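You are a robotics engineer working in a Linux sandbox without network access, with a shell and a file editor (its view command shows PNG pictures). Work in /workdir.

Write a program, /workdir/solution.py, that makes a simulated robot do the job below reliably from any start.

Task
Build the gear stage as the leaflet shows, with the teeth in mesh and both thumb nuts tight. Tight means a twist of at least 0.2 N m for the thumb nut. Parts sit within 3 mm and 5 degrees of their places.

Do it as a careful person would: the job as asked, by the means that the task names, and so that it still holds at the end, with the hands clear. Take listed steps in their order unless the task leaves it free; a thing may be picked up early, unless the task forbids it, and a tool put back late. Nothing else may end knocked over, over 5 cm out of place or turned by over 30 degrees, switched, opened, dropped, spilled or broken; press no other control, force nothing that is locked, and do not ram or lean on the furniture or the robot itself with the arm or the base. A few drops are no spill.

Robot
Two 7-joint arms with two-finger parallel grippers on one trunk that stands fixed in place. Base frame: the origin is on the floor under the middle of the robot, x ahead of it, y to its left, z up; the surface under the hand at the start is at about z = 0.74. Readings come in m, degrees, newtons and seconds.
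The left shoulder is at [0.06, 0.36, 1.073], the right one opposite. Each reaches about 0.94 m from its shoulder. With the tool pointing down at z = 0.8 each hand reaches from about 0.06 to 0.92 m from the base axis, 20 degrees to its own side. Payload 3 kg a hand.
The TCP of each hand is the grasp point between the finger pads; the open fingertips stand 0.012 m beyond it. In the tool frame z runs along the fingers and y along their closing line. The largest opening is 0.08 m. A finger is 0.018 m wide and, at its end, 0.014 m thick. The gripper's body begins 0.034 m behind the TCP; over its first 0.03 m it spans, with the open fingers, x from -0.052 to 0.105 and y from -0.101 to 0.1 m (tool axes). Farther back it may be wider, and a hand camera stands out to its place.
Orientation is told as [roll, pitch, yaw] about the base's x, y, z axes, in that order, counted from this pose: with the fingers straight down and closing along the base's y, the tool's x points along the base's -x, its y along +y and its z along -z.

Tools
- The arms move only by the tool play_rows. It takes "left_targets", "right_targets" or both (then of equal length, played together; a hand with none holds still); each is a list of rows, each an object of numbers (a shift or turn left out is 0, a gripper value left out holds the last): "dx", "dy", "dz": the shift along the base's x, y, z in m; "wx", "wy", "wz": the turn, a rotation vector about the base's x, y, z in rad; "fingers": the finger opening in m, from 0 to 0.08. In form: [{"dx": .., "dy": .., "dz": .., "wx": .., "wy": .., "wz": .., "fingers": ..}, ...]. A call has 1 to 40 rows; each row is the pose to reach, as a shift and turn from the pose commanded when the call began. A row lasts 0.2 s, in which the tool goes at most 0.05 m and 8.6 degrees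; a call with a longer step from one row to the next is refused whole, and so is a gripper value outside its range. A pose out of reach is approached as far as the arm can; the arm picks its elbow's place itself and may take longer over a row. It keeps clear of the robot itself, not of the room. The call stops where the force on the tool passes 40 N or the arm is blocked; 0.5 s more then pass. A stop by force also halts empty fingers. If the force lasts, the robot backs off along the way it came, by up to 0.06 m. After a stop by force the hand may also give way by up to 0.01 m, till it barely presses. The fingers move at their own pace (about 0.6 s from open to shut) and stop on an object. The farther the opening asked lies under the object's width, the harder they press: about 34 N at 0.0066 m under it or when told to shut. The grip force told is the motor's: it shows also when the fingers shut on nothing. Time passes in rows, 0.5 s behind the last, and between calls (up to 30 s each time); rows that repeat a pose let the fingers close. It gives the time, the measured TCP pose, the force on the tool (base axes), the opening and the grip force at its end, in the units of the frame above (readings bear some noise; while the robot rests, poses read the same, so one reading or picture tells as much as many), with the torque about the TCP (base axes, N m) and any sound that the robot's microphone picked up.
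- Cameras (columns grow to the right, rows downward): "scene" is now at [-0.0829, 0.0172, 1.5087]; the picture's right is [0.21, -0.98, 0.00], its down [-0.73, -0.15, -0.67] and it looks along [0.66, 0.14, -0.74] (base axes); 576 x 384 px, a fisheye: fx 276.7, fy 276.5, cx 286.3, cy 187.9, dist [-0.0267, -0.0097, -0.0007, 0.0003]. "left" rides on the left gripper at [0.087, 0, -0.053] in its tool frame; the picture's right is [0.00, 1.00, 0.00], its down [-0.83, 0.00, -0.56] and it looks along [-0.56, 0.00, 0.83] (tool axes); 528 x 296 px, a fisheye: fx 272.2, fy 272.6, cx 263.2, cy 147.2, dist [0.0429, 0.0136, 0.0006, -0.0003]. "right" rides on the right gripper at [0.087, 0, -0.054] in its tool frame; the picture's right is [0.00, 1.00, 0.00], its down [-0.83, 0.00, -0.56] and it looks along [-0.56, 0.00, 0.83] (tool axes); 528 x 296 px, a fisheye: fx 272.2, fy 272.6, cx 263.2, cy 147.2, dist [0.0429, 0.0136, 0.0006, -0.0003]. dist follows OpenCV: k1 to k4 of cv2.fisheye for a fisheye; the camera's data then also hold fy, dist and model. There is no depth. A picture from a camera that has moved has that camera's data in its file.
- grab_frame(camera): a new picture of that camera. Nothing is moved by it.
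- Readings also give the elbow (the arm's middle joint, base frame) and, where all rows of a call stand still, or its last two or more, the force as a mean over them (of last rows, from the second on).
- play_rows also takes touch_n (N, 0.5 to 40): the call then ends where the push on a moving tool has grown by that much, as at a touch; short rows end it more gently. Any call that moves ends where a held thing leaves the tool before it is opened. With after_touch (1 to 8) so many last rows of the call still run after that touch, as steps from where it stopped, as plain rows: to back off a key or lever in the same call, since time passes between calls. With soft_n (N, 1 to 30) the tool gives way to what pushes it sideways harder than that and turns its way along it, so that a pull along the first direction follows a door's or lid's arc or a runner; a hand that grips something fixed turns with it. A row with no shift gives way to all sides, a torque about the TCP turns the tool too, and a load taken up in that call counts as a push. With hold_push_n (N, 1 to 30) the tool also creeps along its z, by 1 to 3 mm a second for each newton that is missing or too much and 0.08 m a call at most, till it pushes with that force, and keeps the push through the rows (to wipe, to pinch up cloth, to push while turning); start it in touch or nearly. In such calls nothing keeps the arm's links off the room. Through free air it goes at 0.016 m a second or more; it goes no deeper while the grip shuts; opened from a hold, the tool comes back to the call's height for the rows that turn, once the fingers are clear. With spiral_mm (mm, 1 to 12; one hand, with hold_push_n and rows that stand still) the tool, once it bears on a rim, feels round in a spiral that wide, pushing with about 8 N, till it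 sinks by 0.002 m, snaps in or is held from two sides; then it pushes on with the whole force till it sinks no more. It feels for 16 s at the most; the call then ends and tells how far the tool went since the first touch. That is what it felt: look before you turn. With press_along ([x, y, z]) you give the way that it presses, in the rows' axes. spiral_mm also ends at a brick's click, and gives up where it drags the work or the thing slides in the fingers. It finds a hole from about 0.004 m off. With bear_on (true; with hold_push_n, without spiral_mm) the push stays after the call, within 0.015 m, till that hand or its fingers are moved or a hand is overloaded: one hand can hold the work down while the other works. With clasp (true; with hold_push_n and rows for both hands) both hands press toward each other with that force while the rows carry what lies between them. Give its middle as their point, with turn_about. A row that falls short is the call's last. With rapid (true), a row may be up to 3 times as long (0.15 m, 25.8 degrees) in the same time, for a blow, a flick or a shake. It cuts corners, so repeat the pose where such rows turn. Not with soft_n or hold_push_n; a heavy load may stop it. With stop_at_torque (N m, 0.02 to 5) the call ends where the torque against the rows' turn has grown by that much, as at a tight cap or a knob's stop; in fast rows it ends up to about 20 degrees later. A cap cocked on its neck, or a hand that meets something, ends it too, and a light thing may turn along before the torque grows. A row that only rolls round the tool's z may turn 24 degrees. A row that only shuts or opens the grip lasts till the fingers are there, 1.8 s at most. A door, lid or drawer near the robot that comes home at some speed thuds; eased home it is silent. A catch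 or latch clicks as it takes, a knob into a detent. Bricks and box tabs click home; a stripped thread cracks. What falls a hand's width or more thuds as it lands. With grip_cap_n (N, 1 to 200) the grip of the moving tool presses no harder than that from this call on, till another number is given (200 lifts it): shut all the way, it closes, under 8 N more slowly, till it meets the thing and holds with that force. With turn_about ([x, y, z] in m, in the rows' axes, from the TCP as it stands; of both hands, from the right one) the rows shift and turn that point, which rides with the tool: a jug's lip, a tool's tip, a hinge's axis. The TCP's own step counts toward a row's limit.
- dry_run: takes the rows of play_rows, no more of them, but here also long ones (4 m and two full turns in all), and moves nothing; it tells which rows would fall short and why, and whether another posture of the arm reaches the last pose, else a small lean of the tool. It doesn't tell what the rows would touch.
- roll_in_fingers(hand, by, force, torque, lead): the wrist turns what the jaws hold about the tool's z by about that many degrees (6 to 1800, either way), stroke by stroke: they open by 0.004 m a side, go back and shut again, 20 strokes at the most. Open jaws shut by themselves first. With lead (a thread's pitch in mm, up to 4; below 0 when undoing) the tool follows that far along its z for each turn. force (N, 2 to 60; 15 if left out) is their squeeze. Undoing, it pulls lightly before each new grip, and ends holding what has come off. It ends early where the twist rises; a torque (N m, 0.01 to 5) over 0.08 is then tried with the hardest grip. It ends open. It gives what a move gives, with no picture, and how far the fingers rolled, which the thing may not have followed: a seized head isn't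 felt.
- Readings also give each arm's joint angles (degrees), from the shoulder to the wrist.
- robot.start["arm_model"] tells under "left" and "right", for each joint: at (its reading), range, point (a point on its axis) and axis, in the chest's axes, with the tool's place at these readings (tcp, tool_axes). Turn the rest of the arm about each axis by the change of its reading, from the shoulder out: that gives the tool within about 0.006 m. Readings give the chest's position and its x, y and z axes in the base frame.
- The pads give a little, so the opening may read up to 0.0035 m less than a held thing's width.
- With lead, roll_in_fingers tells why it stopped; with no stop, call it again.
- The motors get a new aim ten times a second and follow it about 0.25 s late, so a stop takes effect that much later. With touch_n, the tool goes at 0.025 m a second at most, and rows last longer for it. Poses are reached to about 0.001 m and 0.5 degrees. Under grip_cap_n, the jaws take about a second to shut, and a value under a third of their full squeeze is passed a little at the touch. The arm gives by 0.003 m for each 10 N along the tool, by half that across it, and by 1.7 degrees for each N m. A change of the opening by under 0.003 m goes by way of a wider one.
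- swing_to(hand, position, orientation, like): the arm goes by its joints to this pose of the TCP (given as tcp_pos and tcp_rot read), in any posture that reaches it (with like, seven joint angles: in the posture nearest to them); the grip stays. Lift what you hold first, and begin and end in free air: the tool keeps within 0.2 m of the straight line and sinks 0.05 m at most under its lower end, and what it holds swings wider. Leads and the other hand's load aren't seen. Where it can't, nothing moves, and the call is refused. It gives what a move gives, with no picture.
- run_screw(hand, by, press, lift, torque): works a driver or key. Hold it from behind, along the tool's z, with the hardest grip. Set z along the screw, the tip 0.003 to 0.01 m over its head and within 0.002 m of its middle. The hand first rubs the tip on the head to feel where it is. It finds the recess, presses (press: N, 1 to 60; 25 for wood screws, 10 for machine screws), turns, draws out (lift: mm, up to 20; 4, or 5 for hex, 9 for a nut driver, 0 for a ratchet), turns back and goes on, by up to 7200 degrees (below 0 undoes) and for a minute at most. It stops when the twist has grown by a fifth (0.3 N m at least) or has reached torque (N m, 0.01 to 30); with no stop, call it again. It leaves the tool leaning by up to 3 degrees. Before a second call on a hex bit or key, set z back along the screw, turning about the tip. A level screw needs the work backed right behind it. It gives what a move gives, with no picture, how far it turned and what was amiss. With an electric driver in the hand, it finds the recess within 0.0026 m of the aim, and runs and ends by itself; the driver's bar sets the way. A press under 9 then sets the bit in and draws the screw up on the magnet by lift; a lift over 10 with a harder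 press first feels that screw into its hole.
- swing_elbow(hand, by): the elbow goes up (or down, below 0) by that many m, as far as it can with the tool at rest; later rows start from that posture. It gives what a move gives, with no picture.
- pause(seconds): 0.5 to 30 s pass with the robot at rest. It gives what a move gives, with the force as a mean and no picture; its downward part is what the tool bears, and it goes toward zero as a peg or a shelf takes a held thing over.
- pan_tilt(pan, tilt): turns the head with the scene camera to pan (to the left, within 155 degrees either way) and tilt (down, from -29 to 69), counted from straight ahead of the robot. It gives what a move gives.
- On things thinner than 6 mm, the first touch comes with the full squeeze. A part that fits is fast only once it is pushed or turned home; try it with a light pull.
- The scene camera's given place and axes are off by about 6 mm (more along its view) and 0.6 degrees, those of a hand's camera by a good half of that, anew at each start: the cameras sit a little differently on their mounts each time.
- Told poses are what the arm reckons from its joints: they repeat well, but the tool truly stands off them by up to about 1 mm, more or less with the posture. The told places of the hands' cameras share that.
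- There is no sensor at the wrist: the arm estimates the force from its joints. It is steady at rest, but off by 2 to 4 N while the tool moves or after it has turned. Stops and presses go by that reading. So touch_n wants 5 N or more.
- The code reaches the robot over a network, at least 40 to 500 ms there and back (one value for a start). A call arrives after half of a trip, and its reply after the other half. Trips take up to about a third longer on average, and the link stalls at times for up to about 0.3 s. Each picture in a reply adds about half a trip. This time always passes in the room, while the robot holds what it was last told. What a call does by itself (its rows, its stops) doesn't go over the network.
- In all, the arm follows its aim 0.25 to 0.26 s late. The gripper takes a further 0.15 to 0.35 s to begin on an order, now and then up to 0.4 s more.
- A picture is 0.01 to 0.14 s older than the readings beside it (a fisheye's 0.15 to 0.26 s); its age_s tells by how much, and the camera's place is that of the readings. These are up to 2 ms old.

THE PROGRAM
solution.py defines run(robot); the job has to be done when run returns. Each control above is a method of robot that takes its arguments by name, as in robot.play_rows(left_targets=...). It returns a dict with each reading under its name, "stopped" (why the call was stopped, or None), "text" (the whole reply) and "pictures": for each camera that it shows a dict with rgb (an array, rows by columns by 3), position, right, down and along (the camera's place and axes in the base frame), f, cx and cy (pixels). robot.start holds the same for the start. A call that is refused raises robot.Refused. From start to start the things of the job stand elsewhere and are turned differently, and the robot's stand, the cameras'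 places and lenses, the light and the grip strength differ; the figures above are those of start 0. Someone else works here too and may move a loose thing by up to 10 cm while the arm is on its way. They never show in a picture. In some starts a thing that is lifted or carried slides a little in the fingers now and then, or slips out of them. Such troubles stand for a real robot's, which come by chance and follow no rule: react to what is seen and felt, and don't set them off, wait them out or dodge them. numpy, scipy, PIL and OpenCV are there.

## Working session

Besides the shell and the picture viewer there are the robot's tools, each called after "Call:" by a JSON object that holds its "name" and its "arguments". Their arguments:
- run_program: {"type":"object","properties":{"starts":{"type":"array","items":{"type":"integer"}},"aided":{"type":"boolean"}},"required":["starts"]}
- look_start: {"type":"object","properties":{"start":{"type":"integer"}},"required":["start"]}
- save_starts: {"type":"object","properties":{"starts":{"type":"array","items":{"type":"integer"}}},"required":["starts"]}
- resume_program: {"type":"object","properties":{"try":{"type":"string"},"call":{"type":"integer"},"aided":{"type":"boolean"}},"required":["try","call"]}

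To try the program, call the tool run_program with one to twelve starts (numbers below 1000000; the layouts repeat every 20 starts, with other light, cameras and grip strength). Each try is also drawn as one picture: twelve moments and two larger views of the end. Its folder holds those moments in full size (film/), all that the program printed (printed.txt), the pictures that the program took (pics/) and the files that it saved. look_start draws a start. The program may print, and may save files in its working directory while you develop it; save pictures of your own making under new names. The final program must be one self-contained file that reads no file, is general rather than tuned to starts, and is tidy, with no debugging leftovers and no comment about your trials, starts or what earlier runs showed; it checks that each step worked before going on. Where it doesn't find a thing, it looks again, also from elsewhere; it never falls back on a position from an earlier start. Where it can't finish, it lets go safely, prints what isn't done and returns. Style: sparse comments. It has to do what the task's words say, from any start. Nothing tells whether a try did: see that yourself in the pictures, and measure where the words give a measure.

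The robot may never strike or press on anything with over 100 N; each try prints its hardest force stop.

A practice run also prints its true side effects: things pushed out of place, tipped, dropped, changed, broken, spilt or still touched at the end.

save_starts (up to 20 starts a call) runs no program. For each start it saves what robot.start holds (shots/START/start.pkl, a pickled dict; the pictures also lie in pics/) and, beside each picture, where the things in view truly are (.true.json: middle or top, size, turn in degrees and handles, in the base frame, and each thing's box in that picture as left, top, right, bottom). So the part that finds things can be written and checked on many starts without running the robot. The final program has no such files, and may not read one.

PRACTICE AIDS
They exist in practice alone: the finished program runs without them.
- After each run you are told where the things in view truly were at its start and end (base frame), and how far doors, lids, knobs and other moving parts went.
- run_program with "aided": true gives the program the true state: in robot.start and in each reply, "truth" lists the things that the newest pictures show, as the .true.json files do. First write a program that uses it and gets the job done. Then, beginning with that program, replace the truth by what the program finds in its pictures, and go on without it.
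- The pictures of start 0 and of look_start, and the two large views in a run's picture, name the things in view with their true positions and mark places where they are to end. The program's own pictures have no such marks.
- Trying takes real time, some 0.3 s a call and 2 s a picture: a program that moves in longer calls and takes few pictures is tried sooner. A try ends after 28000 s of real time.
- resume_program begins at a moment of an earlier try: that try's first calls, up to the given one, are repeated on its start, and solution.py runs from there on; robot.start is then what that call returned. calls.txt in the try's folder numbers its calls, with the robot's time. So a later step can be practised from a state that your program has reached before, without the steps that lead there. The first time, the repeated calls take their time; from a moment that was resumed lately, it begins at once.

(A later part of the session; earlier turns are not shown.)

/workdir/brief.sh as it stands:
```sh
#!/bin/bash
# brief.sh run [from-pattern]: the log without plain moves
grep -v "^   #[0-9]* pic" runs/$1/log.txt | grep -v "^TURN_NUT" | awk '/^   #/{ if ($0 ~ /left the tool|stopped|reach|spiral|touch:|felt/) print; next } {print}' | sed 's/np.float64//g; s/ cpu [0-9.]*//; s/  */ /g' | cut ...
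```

```bash
cd /workdir && cat src/g_plan.py
```

```text
Part = collections.namedtuple("Part", "kind frame score")
Hold = collections.namedtuple("Hold", "kind frame width plain")
Grasp = collections.namedtuple("Grasp", "cost hold opening pose")
SPINS = np.arange(0, 360, 15.0)
OPEN_HAND = np.vstack([COARSE_BODY, finger_skin(0.0, 0.08)[::3]])
LAYING_PITCHES = np.arange(-26, 46, 2.0)
LAYING_AXES = tool_axes(np.outer(LAYING_PITCHES, (0, 1, 0)))

# How much wider than a part the fingers open, and what each gap costs.
GAPS = {0.014: 0.0, 0.007: 0.25}

# Looks as (slant of the line of sight, pitch of the tool, distance), the best first.
NEAR_LOOKS = ((32, 0, 0.17), (24, 0, 0.18), (42, 0, 0.19), (15, 20, 0.19), (48, -15, 0.2), (32, 0, 0.23), (58, -22, 0.25))
FAR_LOOKS = ((22, 12, 0.27), (32, 0, 0.27), (8, 22, 0.27), (42, -8, 0.3), (52, -18, 0.34))


class Bench:
    """Where the board, the plate that lies loose on it, the leaflet and the parts are."""

    def __init__(self, kit, leaflet):
        self.board, self.plate, self.leaflet = kit, kit, leaflet
        self.loose, self.built, self.refuted = [], [], []

    def fixtures(self):
        return plate_solids(self.plate) + holder_solids(self.board)

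    def prints(self):
        return [Box(self.plate, (*LABEL, PLATE_RIM), (0.008, 0.02, 0)),
                Box(self.board, (*LETTERING, BOARD_TOP), (0.009, 0.047, 0))]

    def mounted(self, kinds=KINDS):
        return [solid for kind, seat in self.built if kind in kinds for solid in solids_of(kind, self.plate.times(seat))]

    def strewn(self, but=None, kinds=KINDS):
        loose = [part for part in self.loose if part is not but and part.kind in kinds]
        return [solid for part in loose for solid in solids_of(part.kind, part.frame)]

    def parts(self, but=None, kinds=KINDS):
        return self.mounted() + self.strewn(but, kinds)

    def solids(self, but=None, margin=LEAFLET_MARGIN):
        return self.fixtures() + self.parts(but) + leaflet_solids(self.leaflet, margin)

    def relief(self, kind, but=None):
        """What a part of that kind may rest on; a pin can roll under the bar, and the bar can push parts aside."""
        fixed, parts = ground_solids(self.board)[1:] + self.fixtures(), self.parts(but, SHAPES if kind == "pin" else KINDS)
        return Relief(self.board, fixed + self.mounted(), parts) if kind == "bar" else Relief(self.board, fixed + parts)


def choose(costs, room, enough, least, patience=400):
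    """The index of the best trade between a cost and the room that is left (or None), and what it costs in all."""
    best, best_cost = None, np.inf
    for index in np.argsort(costs)[:patience]:
        if costs[index] >= best_cost:
            break
        have = room(index)
        cost = costs[index] + (1 - min(have / enough, 1)) ** 2
        if have >= least and cost < best_cost:
            best, best_cost = index, cost
    return best, best_cost


def route(hand, bench, goal, skin):
    """Corner poses of a free way: up as little as will do, across (drawn back from the leaflet if need be) and down."""
    solids, start = bench.solids(), (hand.pos, hand.angles)

    def room(corners):
        poses = corners[:1] + [pose for a, b in zip(corners, corners[1:]) for pose in between(a, b, 0.015, 10)]
        tools = Frame([pos for pos, _ in poses], tool_axes([angles for _, angles in poses]))
        if np.isinf(hand.strain(tools[2:-2])).any():
            return -1.0
        return min(clearance(points, solids, 0.02) for points in tools.out(skin))

    def over(pose, z, back=0.0):
        """The pose, raised till the skin is above that height."""
        height = max(pose[0][2], z - (skin @ tool_axes(pose[1])[2]).min())
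        return np.append(pose[0][:2], height) - back * bench.leaflet.axes[:, 0], pose[1]

    def way(corners):
        return [b for a, b in zip([start] + corners, corners + [goal]) if not np.allclose(np.hstack(a), np.hstack(b))] or [goal]

    clear, (low, margin) = TABLE_Z + STUD_TOP + 0.025, (0.07, 0.02) if skin is OPEN_HAND else (0.045, 0.012)
    for z in np.arange(TABLE_Z + low, clear, 0.012):
        corners = [over(start, z), over(goal, z)]
        if room(corners) >= margin:
            return way(corners)
    best, best_room = None, -np.inf
    for z, (first, last) in itertools.product((clear, 1.03), sorted(itertools.product((0, 0.07, 0.15, 0.25), repeat=2), key=sum)):
        corners = [over(start, z), over(start, z, first), over(goal, z, last), over(goal, z)]
        have = room(corners)
        if have > best_room:
            best, best_room = corners, have
        if have >= min(0.015, room(corners[:1]), room(corners[-1:])) - 0.001 and have > 0:
            break
    return way(best)


def viewpoint(hand, bench, point, looks, taken=(), but=None, heading=None):
    """A pose with a free look at the point, from another side than the views taken."""
    slant, pitch, distance = np.repeat(looks, len(SPINS), 0).T
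    yaw, solids = np.tile(SPINS, len(looks)), bench.solids(but)
    rays = Rotation.from_euler("yz", np.column_stack([-slant, yaw]), degrees=True).apply(-UP)
    cameras, axes = point - rays * distance[:, None], tool_axes(np.column_stack([0 * yaw, pitch, yaw]))
    tools = Frame(cameras - axes @ CAMERA_PLACE, axes)
    angles, costs = hand.stances(tools)
    costs += 0.04 * (np.arange(len(yaw)) // len(SPINS))
    if heading is not None:
        costs += np.abs(angles[:, 2] - heading) / 200
    for view in taken:
        costs += np.clip(40 - np.degrees(np.arccos(np.clip(rays @ unit(point - view.camera.pos), -1, 1))), 0, None) / 20
    sights = point + raised(circle(0.009, sides=5), 0.004) - rays[:, None, None] * np.arange(0.012, 0.13, 0.006)[:, None, None]
    costs += 0.8 * np.any([solid.distance(sights) < 0 for solid in solids], (0, 2)).mean(1)
    solids = bench.solids() + [Box(bench.board, (0, 0, 0), (2, 2, 0.04))]
    best, _ = choose(costs, lambda i: clearance(tools[i].out(OPEN_HAND), solids), 0.025, 0.008)
    if best is None:
        raise Trouble(f"the {hand.side} hand has no free look at {np.round(point, 2)}")
    return tools.pos[best], angles[best]


def plain_holds(kind):
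    """Holds from above, with the fingers along the part's axis."""
    height, width = GRIPS[kind]
    if kind == "bar":
        return [Hold(kind, Frame((x, 0, height + dz), TOOL_DOWN @ yawed(90)), width, True)
                for x in (0, 0.021, -0.021) for dz in (0, 0.0035)]
    return [Hold(kind, Frame((0, 0, height + dz), TOOL_DOWN), width, True) for dz in (0, 0.002)]


@functools.lru_cache(None)
def leaning_holds(kind, on_side, most_lean=20, most_drop=0.0015):
    """Holds at an angle from which the part can be set on its foot or on its side; with costs."""
    radius, bottom, top, _ = max(SHAPES[kind][0])
    line = np.outer(np.linspace(bottom, top, 11), UP)
    holds, costs = [], []
    for lean, (x, z) in itertools.product(np.arange(-180, 180, 7.5), grid((0, 0.005), (0.006, 0.005), 0.002)):
        frame = Frame((x, 0, z), turn((0, np.radians(lean), 0)) @ TOOL_DOWN).times(Frame(-line[5]))
        x, _, z = frame.out(line).T
        cover = np.clip(np.min([0.009 - np.abs(x), 0.011 - z, z + 0.008], 0) / 0.003, 0, 1).mean()
        hold = Hold(kind, frame, 2 * radius, False)
        _, left, drop = laying(hold, on_side)
        if cover > 0.25 and left < most_lean and drop < most_drop:
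            holds.append(hold)
            costs.append(1.5 - cover + left / 40 + max(drop, -0.002) * 100)
    return holds, costs


def pin_holds(leans, places):
    """Holds across a lying pin, so far from its middle and as deep in the pads as the ground allows; with costs."""
    holds, costs = [], []
    for lean, depth, along in itertools.product(leans, (0.0042, 0.007), places):
        axes = turn((0, np.radians(lean), 0)) @ TOOL_DOWN
        down = axes[:, 0] * np.sign(axes[2, 0])
        pos = down * (np.abs(down) @ (0.009, 0, 0.012) - depth) - along * axes[:, 2]
        holds.append(Hold("pin", Frame(pos, axes), GRIPS["pin"][1], False))
        costs.append(abs(lean - leans[0]) / 400 + 30 * (abs(along - places[0]) - depth))
    return holds, costs


def end_holds(kind):
    """Holds by both ends, for a part that has rolled against something; with costs."""
    places = grid((0, 0.005), (0.007, 0.005), 0.001)
    holds = [Hold(kind, Frame((x, 0, z), turn((np.pi / 2, 0, 0))), 2 * HALVES[kind], False) for x, z in places]
    return holds, 150 * np.linalg.norm(places, axis=1)


def laying(hold, on_side):
    """The tool's pitch to set a held part down, the degrees it then still leans, and how far it would drop."""
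    left = np.abs(lean_of(LAYING_AXES @ hold.frame.axis) - 90 * on_side)
    best = (left + 0.01 * np.abs(LAYING_PITCHES)).argmin()
    up = LAYING_AXES[best, 2]
    drop = (hold.frame.out(RIMS[hold.kind]) @ up).min() - (corners((-0.009, 0, 0), (0.009, 0, 0.012)) @ up).min()
    return LAYING_PITCHES[best], left[best], drop


def spun(kind, frame):
    """The frames that a part's symmetry makes of one."""
    return frame.times(Frame((0, 0, 0), yawed(SPINS[::12] if kind == "bar" else SPINS))).axes


def hand_room(tool, width, gap, solids, ground):
    """The room round a hand that comes straight down to a pose, with the fingers a gap wider than the part."""
    points = tool.out(hand_skin(round(width, 4), gap))
    if clearance(points, ground, 0.002) < 0.0006:
        return -1.0
    room = clearance(points, solids, 0.01)
    for rise in (0.012, 0.03, 0.06, 0.11) if room > 0 else ():
        room = min(room, clearance(points[::3] + rise * UP, solids, 0.01))
    return room


@functools.lru_cache(None)
def hand_skin(width, gap):
    return np.vstack([BODY, finger_skin(width, min(width + gap, 0.08))])


def plan_grasp(hand, bench, part, holds, costs, margin=LEAFLET_MARGIN):
    """The best grasp of a loose part with one of the holds, or None."""
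    kind, frame = part.kind, part.frame
    if kind == "bar":
        ends = [frame]
    else:
        ends = [Frame(frame.pos, axes_along(sign * frame.axis)) for sign in ((1,) if len(SHAPES[kind][0]) > 1 else (1, -1))]
    axes = np.concatenate([spun(kind, end) for end in ends])
    index = np.repeat(np.arange(len(holds)), len(axes))
    held = Frame([hold.frame.pos for hold in holds], [hold.frame.axes for hold in holds])
    tools = Frame(frame.pos, np.tile(axes, (len(holds), 1, 1))).times(held.inverse()[index])
    relief, steep = bench.relief("pin", part), lean_of(-tools.axis) < 56
    tools, index, half = tools[steep], index[steep], holds[0].width / 2
    for skin in corners((-0.009, -half, 0), (0.009, half, 0.012)), hand_skin(round(holds[0].width, 4), min(GAPS))[::23]:
        points = tools.out(skin)
        clear = (points[..., 2] > relief.under(points)[..., 0] - 0.001).all(1)
        tools, index = tools[clear], index[clear]
    if not len(index):
        return None
    angles, strains = hand.stances(tools)
    totals = np.concatenate([strains + np.array(costs)[index] + np.abs(angles[:, 0]) / 100 + extra for extra in GAPS.values()])
    solids, ground, count = bench.solids(part, margin), ground_solids(bench.board), len(index)
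    gaps = list(GAPS)
    best, cost = choose(totals, lambda i: hand_room(tools[i % count], holds[0].width, gaps[i // count], solids, ground),
                        0.007, 0.0005, 2500)
    if best is None:
        return None
    hold = holds[index[best % count]]
    return Grasp(cost, hold, hold.width + gaps[best // count], (tools.pos[best % count], angles[best % count]))


def plan_seating(hand, bench, hold, seat):
    """The best pose that puts a held part at a frame in sight of the camera, as (position, angles), or None."""
    tools = Frame(seat.pos, spun(hold.kind, seat)).times(hold.frame.inverse())
    angles, costs = hand.stances(tools)
    solids, ground = bench.solids(), ground_solids(bench.board)
    sights = np.linspace(tools.out([CAMERA_PLACE])[:, 0], seat.pos, 12)[:8]
    costs += 0.3 * np.any([solid.distance(sights) < 0.006 for solid in solids], (0, 1))
    best, _ = choose(costs, lambda i: hand_room(tools[i], hold.width, 0.01, solids, ground), 0.01, -0.0005)
    return None if best is None else (tools.pos[best], angles[best])


def plan_laying(hand, bench, hold, on_side, hands):
    """A pose that sets a held part on a free spot of the board where it can be gripped anew, as (position, angles), or None."""
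    pitch = laying(hold, on_side)[0]
    spots = bench.board.out(raised(grid((BOARD_X, 0), np.subtract(BOARD_HALF, 0.04), 0.02), BOARD_TOP))
    solids, relief = bench.solids(), bench.relief(hold.kind)
    unclear = bench.prints() + [solid for part in bench.refuted for solid in solids_of(part.kind, part.frame)]
    low, high = (np.min([solid.distance(spots + z * UP) for solid in near], 0)
                 for z, near in ((0.01, solids + unclear), (0.07, solids)))
    low -= np.abs(RIMS[hold.kind][:, ::2]).max()
    remote = sum(other.strain(Frame(spots, TOOL_DOWN)).clip(0, 1) for other in hands)
    cramped = 20 * np.clip(0.04 - low, 0, None) + (12 if on_side else 4) * np.clip(0.14 - high, 0, None)
    axes = tool_axes([(0, pitch, yaw) for yaw in SPINS])
    skin = np.vstack([hold.frame.out(RIMS[hold.kind]), hand_skin(round(hold.width, 4), 0.014)])
    lift = -(skin @ axes[0, 2]).min() * UP - axes @ hold.frame.pos * (1, 1, 0)
    tools = Frame((spots[:, None] + lift).reshape(-1, 3), np.tile(axes, (len(spots), 1, 1)))
    angles, costs = hand.stances(tools)
    costs += np.repeat(np.where(low > 0.01, cramped + remote, np.inf), len(SPINS)) + np.linalg.norm(tools.pos - hand.pos, axis=1)

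    def room(index):
        left = tools[index].times(hold.frame)
        have = min(hand_room(tools[index], hold.width, 0.014, solids, []), clearance(left.out(RIMS[hold.kind]), solids, 0.01))
        if not on_side or have < 0.003:
            return have
        lying = Frame([left.pos], [axes_along(unit(left.axis * (1, 1, 0)))])
        relief.settle(hold.kind, lying)
        grasp = plan_grasp(hand, bench, Part(hold.kind, lying[0], 1.0), *next(ranked_holds(hold.kind, 90)))
        return min(have, np.interp(grasp.cost if grasp else np.inf, (1.3, 2.3), (0.01, 0.003)))

    best, _ = choose(costs, room, 0.01, 0.003, 100)
    return None if best is None else (tools.pos[best], angles[best])


def ranked_holds(kind, lean):
    """Sets of holds, the best first: plain ones, those that let the part be righted, those that at least get it out."""
    if lean < 45:
        yield plain_holds(kind), 0.3 * np.arange(6)
    if kind == "pin":
        yield pin_holds((45, 52.5, -67.5), (0.015, 0.012, 0.018, 0.021))
        yield pin_holds((90, -90, 75, -75), np.arange(0, 0.025, 0.001))
    elif kind != "bar":
        yield leaning_holds(kind, lean > 115)
        yield leaning_holds(kind, True, 60, 0.005)
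    if 45 < lean < 135 and kind != "bar":
        yield *end_holds(kind), -0.003


def choose_grasp(hand, bench, part):
    """The best grasp of a part, if possible one with which it comes out freely; or None."""
    first = None
    for holds in ranked_holds(part.kind, lean_of(part.frame.axis)):
        grasp = plan_grasp(hand, bench, part, *holds)
        if grasp and way_out(bench, grasp.hold, Frame(grasp.pose[0], tool_axes(grasp.pose[1])), part)[1] > -0.002:
            return grasp
        first = first or grasp
    return first


def shoves(bench, relief, part):
    """Pushes of a part as (cost, the points of it that lie hindmost, steps); at most loose parts may be in its way."""
    rim, loose = part.frame.out(RIMS[part.kind]), bench.parts()
    fixed = bench.fixtures() + bench.mounted() + leaflet_solids(bench.leaflet, 0.002)
    headings = part.frame.yaw + SPINS[::6] if part.kind == "bar" else np.add.outer((0, bench.leaflet.yaw), SPINS[::2]).ravel()
    for way in yawed(headings)[..., 0]:
        hindmost = rim[rim @ way < (rim @ way).min() + 0.006]
        for length in (0.05, 0.1, 0.15, 0.19) if np.ptp(rim @ way) > 0.1 else (0.02, 0.035, 0.05):
            steps, end = np.outer(np.linspace(0, length, int(length / 0.005)), way), rim + length * way
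            swept = (np.vstack([part.frame.pos, rim]) + steps[:, None]).reshape(-1, 3) + 0.002 * UP
            brink = TABLE_HALF[0] - np.abs(bench.board.into(end)[:, 0] - TABLE_X).max()
            cramped = 0.03 - clearance(end, fixed + loose, 0.03) + max(0.06 - brink, 0)
            covered = (relief.under(end)[:, 0] > end[:, 2] + 0.005).any()
            if clearance(swept, fixed + ground_solids(bench.board)) > -0.003 and brink > 0.015 and not covered:
                yield length + 20 * cramped + (clearance(swept, loose) < -0.003), hindmost, steps


def pushing_pose(hand, bench, relief, hindmost, steps):
    """The best pose from which the shut fingers can push these points along the steps (or None), and its cost."""
    way, places, turns, costs = unit(steps[-1]), [], [], []
    tips = box_skin((-0.009, -0.0145, 0.012), (0.009, 0.0145, 0.012), 0.003)
    for yaw, pitch, aside in itertools.product(SPINS[::6], (0, 12, 24, -12), (0, 0.008, -0.008)):
        axes = tool_axes((0, pitch, np.degrees(np.arctan2(way[1], way[0])) + yaw))
        ends = tips @ axes.T
        pos = hindmost.mean(0) - ends.mean(0) + aside * np.cross(UP, way)
        pos -= (((pos + ends) @ way).max() + 0.003 - (hindmost @ way).min()) * way
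        height = max(relief.under(pos + ends + steps[:, None])[..., 1].max() + 0.0015, hindmost[:, 2].min())
        places.append((*pos[:2], height - ends[:, 2].min()))
        turns.append(axes)
        costs.append(abs(pitch) / 100 + 20 * abs(aside) if height < hindmost[:, 2].max() - 0.003 else np.inf)
    tools, solids = Frame(places, turns), bench.solids()
    angles, strains = hand.stances(tools)
    skin = np.vstack([COARSE_BODY, finger_skin(0.0, 0.0)])

    def room(i):
        down = hand_room(tools[i], 0.0, 0.0, solids, ground_solids(bench.board))
        return down if down < 0 else min(down, *(clearance(tools[i].out(skin) + step, solids, 0.01) for step in steps[::-2]))

    best, cost = choose(strains + costs, room, 0.005, 0.001)
    return None if best is None else (tools.pos[best], angles[best]), cost


def plan_shove(hand, bench, part):
    """For a part that cannot be gripped where it lies: a pose of the shut fingers next to it and a push into the open; or None."""
    bench, plans = copy.copy(bench), []
    bench.loose = [other for other in bench.loose if other is not part]
    relief = bench.relief("bar")
    for cost, hindmost, steps in shoves(bench, relief, part):
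        pose, strain = pushing_pose(hand, bench, relief, hindmost, steps)
        plans += [(cost + strain, pose, steps[-1])] if pose else []
    level = yawed(part.frame.yaw) if part.kind == "bar" else levelled(part.frame).axes
    for _, pose, push in sorted(plans, key=lambda plan: plan[0])[:6]:
        there = Frame([part.frame.pos + push], [level])
        relief.settle(part.kind, there)
        if choose_grasp(hand, bench, part._replace(frame=there[0])):
            return pose, push
    return min(plans, key=lambda plan: plan[0] - 7 * np.linalg.norm(plan[2]))[1:] if plans else None


def way_out(bench, hold, tool, part=None):
    """A step aside that lets a part just gripped rise clear of what stands by it or over it, and the room it then has."""
    points = tool.out(np.vstack([hold.frame.out(RIMS[hold.kind]), finger_skin(hold.width, hold.width)]))
    solids = [solid for solid in bench.solids(part, -0.003) if solid.distance(points).min() > -0.003]

    def room(step):
        return min(clearance(points + step + rise * UP, solids, 0.003) for rise in (0.003, 0.006, 0.01, 0.015, 0.025))

    def free(step):
        skin = np.vstack([points, tool.out(COARSE_BODY)])
        return min(clearance(skin + share * step, solids, 0.003) for share in np.linspace(0.1, 1, 10)) > -0.0015

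    best = np.zeros(3)
    for reach in (0.004, 0.015, 0.03, 0.045, 0.06) if room(best) < 0.002 else ():
        step = max([step for step in raised(circle(reach, sides=12), 0.001) if free(step)] + [best], key=room)
        best = step if room(step) > room(best) + 0.001 else best
        if room(best) > (-0.001 if reach < 0.01 else 0.002):
            break
    return best, room(best)
```

View /workdir/tmp/a.png

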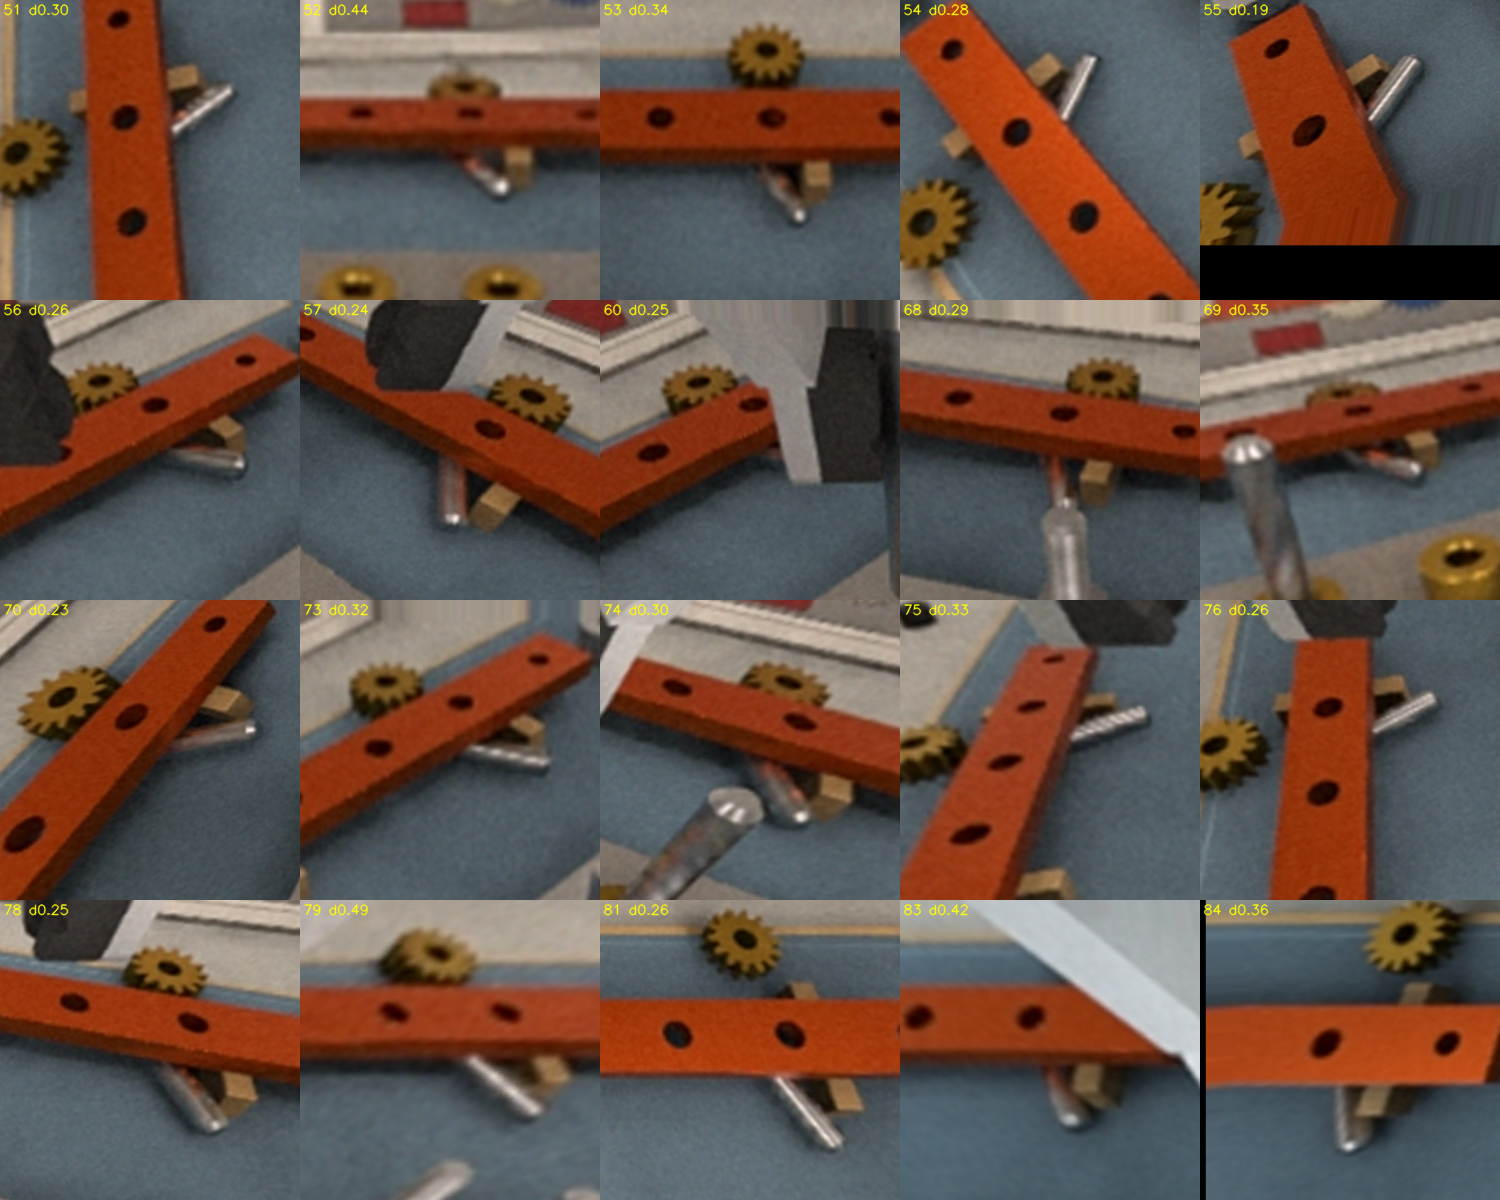

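```bash
cd /workdir && cat src/e_parts.py
```

```text
def teeth(radius, count):
    spoke = (np.arange(count) + 0.5 * (count > 14)) * 2 * np.pi / count
    tooth = np.array([(-0.0044, -0.0016), (-0.0004, -0.0008), (-0.0004, 0.0008), (-0.0044, 0.0016)]) + (radius, 0)
    return np.vstack([tooth @ turn(UP * a)[:2, :2].T for a in spoke])


def outline_of(kind):
    if kind == "bar":
        return Outline(*bar_edges(0))
    if kind == "pin":
        return Outline(contour(0.005, -0.0266, 0.0266), *[loop(circle(0.005), face * 0.0266, face) for face in (1, -1)],
                       *[loop(circle(0.0033, sides=12), face * 0.029, face, outward=-1) for face in (1, -1)])
    tiers, bore = SHAPES[kind]
    pieces = []
    for radius, bottom, top, count in tiers:
        rim = teeth(radius, count) if count else circle(radius)
        sort = TOOTHED if count or (kind == "nut" and top > 0) else PLAIN
        pieces += [loop(rim, z, face, piece=0.006, sort=sort) for z, face in ((top, 1), (bottom, -1))]
        pieces += [] if count else [contour(radius, bottom, top)]
    for z, face in (tiers[0][1], -1), (tiers[-1][2], 1):
        middle, along, *faces = loop(circle(bore, sides=14), z, face, outward=-1)
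        pieces.append((middle, along * (3 if kind == "nut" else 1.5), *faces))
    if kind == "nut":
        middle, along, first, *_ = contour(*tiers[-1][:3], sides=16, piece=0.006)
        pieces.append((middle, along / 2, first, first, np.zeros(len(middle))))
    radius, bottom, top, count = max(tiers)
    disc = radius - (0.0045 if count else 0.0005), (bottom + top) / 2
    return Outline(*pieces, disc=disc if len(tiers) > 1 else None, balance=0.8)


def core_of(kind):
    """Points within a part, whose pixels have its colour from whatever side it is seen."""
    if kind == "bar":
        return np.array([(x, y, 0) for x in (-0.009, 0.009) for y in np.linspace(-0.1, 0.1, 8)])
    if kind == "pin":
        return np.outer(np.linspace(-0.025, 0.025, 8), UP)
    radius, bottom, top, _ = max(SHAPES[kind][0])
    return np.column_stack([circle(0.68 * radius, sides=10), (bottom + top) / 2 + (top - bottom) * np.tile([0.2, -0.2], 5)])


def rim_of(kind):
    """Points on which a part may rest."""
    if kind == "bar":
        return box_skin(-np.array(BAR_HALF), BAR_HALF, 0.008)
    rings = [(r * 0.97, z) for r, low, top, _ in SHAPES[kind][0] for z in np.linspace(low, top, 2 + int((top - low) / 0.015))]
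    for r, z in rings[0], rings[-1]:
        rings += [(r * share, z) for share in ((0.6, 0.2) if r > 0.02 else (0.45,) if r > 0.01 else ())]
    return np.array([(*xy, z) for r, z in rings for xy in circle(r, sides=int(6 + 450 * r))])


KINDS = (*SHAPES, "bar")
OUTLINES, CORES, RIMS = ({kind: make(kind) for kind in KINDS} for make in (outline_of, core_of, rim_of))
HALVES = {kind: rim[:, 2].max() for kind, rim in RIMS.items()}
SIZES = {kind: np.linalg.norm(rim, axis=1).max() for kind, rim in RIMS.items()}
SKETCHES = {kind: outline.thinned(1 if kind == "nut" else 3) for kind, outline in OUTLINES.items()}


def tinge(kind, views, frames):
    """For each view and frame: the shares of a part's core that have its colour, that count, and that are in the picture."""
    return np.array([v.at(v.colour(kind), frames.out(CORES[kind])).mean(1) for v in views]).transpose(2, 0, 1)


def likeness(kind, views, frames, blur):
    """How well the views bear out a part at each of the frames, by its edges and its colour."""
    found, due = np.sum([(SKETCHES if blur > 1.5 else OUTLINES)[kind].agreement(v, frames, blur) for v in views], 0)
    tint, seen, shown = tinge(kind, views, frames)
    usual = sum(share * v.FOCAL / np.linalg.norm(frames.pos - v.camera.pos, axis=1) for share, v in zip(shown, views))
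    # A standing pin mirrors the ground and has no colour of its own.
    off_colour = np.maximum(0.75 - tint.sum(0) / (seen.sum(0) + 0.1), 0) * (kind != "pin")
    return found / np.sqrt((due + 20) * (usual * OUTLINES[kind].length + 20)) - 0.4 * off_colour


def band(view, frames, blur, along, across):
    """How much of the edges runs with a pin's axis, at these distances along it and across the line of sight."""
    side = unit(np.cross(frames.axis, frames.pos - view.camera.pos))
    along, across = (g.reshape(-1, 1) for g in np.meshgrid(along, across))
    points = frames.pos[:, None] + along * frames.axis[:, None] + (across + 0.0012 * side[:, None, 2:]) * side[:, None]
    dx, dy = unit(np.diff(view.pixels(view.camera.into(frames.out([-0.01 * UP, 0.01 * UP]))), axis=1)[:, 0]).T
    found = view.at(view.field(blur), points).mean(1)
    return found[:, 0] * (dx * dx - dy * dy) + found[:, 1] * 2 * dx * dy


def loose_likeness(kind, views, frames, blur):
    """Any straight edge is like a pin's, so all views must agree on a loose one, and its edges must end where it does."""
    if kind != "pin":
        return likeness(kind, views, frames, blur)
    lying, across = np.abs(frames.axis[:, 2]).mean() < 0.8, np.linspace(-0.0035, 0.0035, 6)
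    blur = max(blur, 1.5 * lying)
    ends = np.mean([[band(v, frames, blur, np.multiply(end, (0.03, 0.034, 0.04)), across) for end in (1, -1)] for v in views], 0)
    if lying:
        # A lying pin shows a band of gleams rather than an outline.
        along, (tint, seen, _) = np.linspace(-0.025, 0.025, 8), tinge(kind, views, frames).sum(1)
        each = [band(v, frames, blur, along, across) - 0.25 * band(v, frames, blur, along, (-0.008, 0.008)) for v in views]
        each = each / np.sqrt(seen / len(views) + 0.1) - 0.2 * np.maximum(0.75 - tint / (seen + 0.1), 0)
    else:
        each = [0.7 * likeness(kind, [v], frames, blur) for v in views]
    return (np.mean(each, 0) + np.min(each, 0) - 2 * ends.max(0).clip(-0.05)) * (0.7 if len(views) > 1 else 0.45)


class Relief:
    """The heights of the known things over the table, to tell where a part can rest; props may have been pushed away."""

    CELL, HALF = 0.002, 300

    def __init__(self, board, solids, props=()):
        self.board = board
        least, near = self.drawn(solids), np.ones((3, 3))
        self.heights = np.dstack([cv2.erode(least, near), cv2.dilate(np.maximum(least, self.drawn(props)), near)])

    def drawn(self, solids):
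        heights = np.zeros((2 * self.HALF + 1,) * 2, np.float32)
        for solid in solids:
            points = self.board.into(solid.corners())
            outline = cv2.convexHull(np.round(points[:, :2] / self.CELL + self.HALF).astype(np.int32))
            heights = np.maximum(heights, cv2.fillConvexPoly(np.zeros_like(heights), outline, float(points[:, 2].max())))
        return heights

    def under(self, points):
        """The least and the greatest height close to each point."""
        cells = np.clip(np.round(self.board.into(points)[..., :2] / self.CELL) + self.HALF, 0, 2 * self.HALF).astype(int)
        return self.heights[cells[..., 1], cells[..., 0]] + self.board.pos[2]

    def settle(self, kind, frames):
        rim = frames.out(RIMS[kind])
        frames.pos[:, 2] += (self.under(rim)[..., 0] - rim[..., 2]).max(1)

    def unrest(self, kind, frames):
        """How far a part at each frame sinks into something, or lacks support on some side of its middle."""
        rim = frames.out(RIMS[kind])
        gaps = rim[..., 2:] - self.under(rim)
        on_side = (rim - frames.pos[:, None])[..., :2] @ circle(1.0, sides=8).T > -0.003
        return np.maximum(-gaps[..., 0].min(1), np.where(on_side, gaps[..., 1:], 1.0).min(1).max(1))


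def postures(kind):
    """Axes for the ways in which a part may lie."""
    if kind == "bar":
        tips = [(pitch, 0) for pitch in (0, 6, -6, 15, -15, 26, -26)] + [(0, roll) for roll in (35, -35, 90)]
        turns = [(roll, pitch, yaw) for pitch, roll in tips for yaw in range(0, 180, 5)]
        return Rotation.from_euler("yxz", turns, degrees=True).as_matrix()
    tiers = SHAPES[kind][0]
    leans = (52, 70, 80, 90) if kind == "pin" else (0, 14, 32, 52, 70, 90) + (110, 128, 148, 166, 180) * (len(tiers) > 1)
    around = 36 if kind == "pin" else 18
    turns = [(lean, b) for lean in leans for b in np.linspace(0, 360, 1 + int(around * np.sin(np.radians(lean)) ** 0.6), False)]
    return Rotation.from_euler("yz", turns, degrees=True).as_matrix()


def moved(frame, p):
    """Frames shifted by p[:3], tipped by p[3:5] and spun by p[5], the turns about their own axes."""
    return Frame(frame.pos + p[..., :3], frame.axes @ turn(p[..., 3:6] * (1, 1, 0)) @ turn(p[..., 3:6] * UP))


def polish(kind, score, shift, tip):
    """Climbs to the best shift, tip and spin of a part, trying every phase of its teeth on the way."""
    counts = [count for *_, count in SHAPES.get(kind, [[]])[0] if count]
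    spread = np.array([*np.broadcast_to(shift, 3), *np.broadcast_to(tip, 2), 0.02 * (kind == "bar")])
    best, _ = climb(lambda p: score(p, 1.5), spread, 8)
    if counts:
        spread[5] = 0.7 / max(counts)
        crowd = np.tile([best, 0 * best], (300, 1)) + np.random.default_rng(1).standard_normal((600, 6)) * spread * 0.5
        crowd[:, 5] = np.linspace(0, 2 * np.pi / min(counts), len(crowd))
        best = crowd[score(crowd, 0).argmax()]
    return climb(lambda p: score(p, 0), spread * 0.4, 16, start=best)


def refine(kind, views, frame, relief):
    def score(p, blur):
        frames = moved(frame, p)
        unrest = (50 if kind == "pin" else 20) * np.maximum(relief.unrest(kind, frames) - 0.0012, 0)
        # The bar's roll hardly shows, so lying flat is preferred.
        rolled = 0.3 * np.abs(frames.axes[:, 2, ::2].prod(1)).clip(0, 0.1) * (kind == "bar")
        return loose_likeness(kind, views, frames, blur) - unrest - rolled

    if kind == "bar":
        best, value = sharpen(score, (0.004, 0.004, 0.003, 0.04, 0.2, 0.04))
    else:
        tip = 0.0 if kind == "pin" and lean_of(frame.axis) < 5 else min(0.15, 0.002 / SIZES[kind])
        best, value = polish(kind, score, 0.002, tip)
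    return value, moved(frame, best)


def showing(views, points):
    return [v for v in views if v.at(np.uint8(v.open), points[None]).any()]


def search(kind, views, relief, spots, most=6):
    """The likeliest places of a part near the spots (x, y), as (score, frame), the best first."""
    points = np.column_stack([spots, np.zeros(len(spots))])
    points[:, 2] = relief.under(points)[:, 0] + 0.007
    ring = np.column_stack([circle(0.7 * np.abs(CORES[kind][:, 0]).max() + 0.003, sides=8), np.zeros(8)])
    tint, seen, _ = sum(v.at(v.colour(kind), points + ring[:, None]).mean(0) for v in views).T
    busy = sum(v.at(v.clutter(kind in ("pin", "bar")), points + ring[:, None]).mean(0) for v in views) / (seen + 0.1)
    busy *= (seen > 0.6) & (tint > 0.4 * seen)
    likely, axes = points[busy > max(0.02, np.sort(busy)[-900:][0])], postures(kind)
    batches = [(chunk, axes) for chunk in np.array_split(likely, len(likely) * len(axes) // 4000 + 1)]
    if kind == "pin":
        batches += [(chunk, yawed([0])) for chunk in np.array_split(points, len(points) // 4000 + 1)]
    tried = []
    for chunk, axes in (batch for batch in batches if len(batch[0])):
        frames = Frame(np.repeat(chunk, len(axes), 0), np.tile(axes, (len(chunk), 1, 1)))
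        relief.settle(kind, frames)
        frames, near = frames[relief.unrest(kind, frames) < 0.003 + 0.1 * SIZES[kind]], showing(views, chunk)
        tried += [(loose_likeness(kind, near, frames, 2), frames.pos, frames.axes)] if near and len(frames.pos) else []
    if not tried:
        return []
    scores, pos, axes = (np.concatenate(c) for c in zip(*tried))
    way = np.digitize(lean_of(axes[..., 2]), (5, 30, 40, 80) if kind == "bar" else (5, 40, 80, 100, 140))
    if kind == "nut":
        # A nut on its side looks much the same at several headings.
        way = np.where(way == 3, 10 + np.arctan2(axes[:, 1, 2], axes[:, 0, 2]) // (np.pi / 3), way)
    found, reach = [], max(0.013, 0.8 * SIZES[kind])
    while len(found) < most and scores.max() > 0.03:
        here = np.linalg.norm(pos - pos[scores.argmax()], axis=1) < reach
        firsts = [np.where(here & (way == c), scores, -1).argmax() for c in np.unique(way[here])]
        near = showing(views, pos[None, scores.argmax()])
        fits = [refine(kind, near, Frame(pos[i], axes[i]), relief) for i in firsts if near and scores[i] > 0.3 * scores.max()]
        found.append(max(fits, key=lambda fit: fit[0], default=(0.0, None)))
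        scores[here] = -1
    return sorted((fit for fit in found if fit[0] > 0), key=lambda fit: -fit[0])


def fit_standing(kind, views, frame):
    """Fits a part that stands on or in a socket, at the frame or somewhat above; returns the score and the frame."""
    rises = np.outer(np.arange(0, 0.015, 0.001), np.eye(6)[2])
    starts = rises[[0, likeness(kind, views, moved(frame, rises), 1.5).argmax()]]

    def score(p, blur):
        return likeness(kind, views, moved(frame, p), blur) - 0.01 * ((p[:, :3] / (0.001, 0.001, 0.006)) ** 2).sum(1)

    value, best = best_polish(kind, score, starts, (0.0008, 0.0008, 0.0012), 0.0)
    return value, moved(frame, best)


def best_polish(kind, score, starts, shift, tip):
    fits = [polish(kind, lambda p, blur: score(p + start, blur), shift, tip) for start in starts]
    return max(((value, p + start) for (p, value), start in zip(fits, starts)), key=lambda fit: fit[0])


def fit_held(kind, view, held):
    """Fits a part between the pads, where it may have slid or tipped; returns the score and its frame in the tool's."""
    tip, slide = np.abs(held.axes[1, :2]), np.eye(6)
    slide[:3, :3] = np.cross((0, 1, 0), -held.axis), (0, 1, 0), -held.axis
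    usual = np.array([0.0003, 0.0005, 0.002, 0.03, 0.03] if kind == "bar" else [0.0005, 0.0005, 0.01, 0.012, 0.012])

    def score(p, blur):
        doubt = np.log1p(((p[:, :5] / usual) ** 2).sum(1))
        return likeness(kind, [view], view.tool.times(moved(held, p @ slide)), blur) - 0.03 * doubt

    places = grid((0, 0.005), (0.012, 0.011), 0.002)
    slides = np.array([(x, 0, z, *(tip * angle), 0) for x, z in places for angle in np.arange(-5, 6) / 10])
    starts = np.zeros(6), slides[score(slides, 1.5).argmax()]
    value, best = best_polish(kind, score, starts, (0.0006, 0.0003, 0.002), 0.015 * tip)
    return value, moved(held, best * (1, 0, 1, 1, 1, 0) @ slide)


def levelled(frame):
    """The frame tipped till its axis is upright, level or upside down, whichever is nearest."""
    lean = lean_of(frame.axis)
    return frame.nudged([0, 0, 0, *(np.radians(90 * round(lean / 90) - lean) * unit(np.cross(UP, frame.axis)))])


def rested(kind, frame, relief):
    """The frame levelled, if the part can rest that way where it lies."""
    if kind == "bar" or len(SHAPES[kind][0]) == 1:
        frame = Frame(frame.pos, frame.axes @ TOOL_DOWN) if frame.axis[2] < 0 else frame
    even = levelled(frame)[None]
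    off = np.linalg.norm(even.axis - frame.axis)
    relief.settle(kind, even)
    fits = off * SIZES[kind] < 0.003 and off < 0.2
    return even[0] if fits and abs(even.pos[0, 2] - frame.pos[2]) < 0.004 and relief.unrest(kind, even)[0] < 0.001 else frame
```

```bash
cd /workdir && ./brief.sh 047_start121 220 | grep -v '^SCAN pin *$' | awk 'NR>95' | grep -n -E 'ATTEMPT|GRASP|TROUBLE|SHOVE|#|0\.5[0-4][0-9]* -0\.1[0-3]' | head -50
```

```text
37: pin 0.19 [ 0.5238 -0.1189 0.7542] lean 90 err [-0.2 2.1 0.2] tilt 90 
40: pin 0.31 [ 0.5227 -0.1202 0.7542] lean 90 err [-1.3 0.8 0.2] tilt 90
41:CHOOSE_GRASP right pin None
42:CHOOSE_GRASP right pin 1.2642 False [-0.001 0. 0.008] 0.072 [ 0.5331 -0.1038 0.7622] [ -0. 0. 118.1682]
44:ATTEMPT pin t 751.8
45: pin 0.10 [ 0.5479 -0.117 0.778 ] lean 0 err [13.9 -2. 24. ] tilt 90
```

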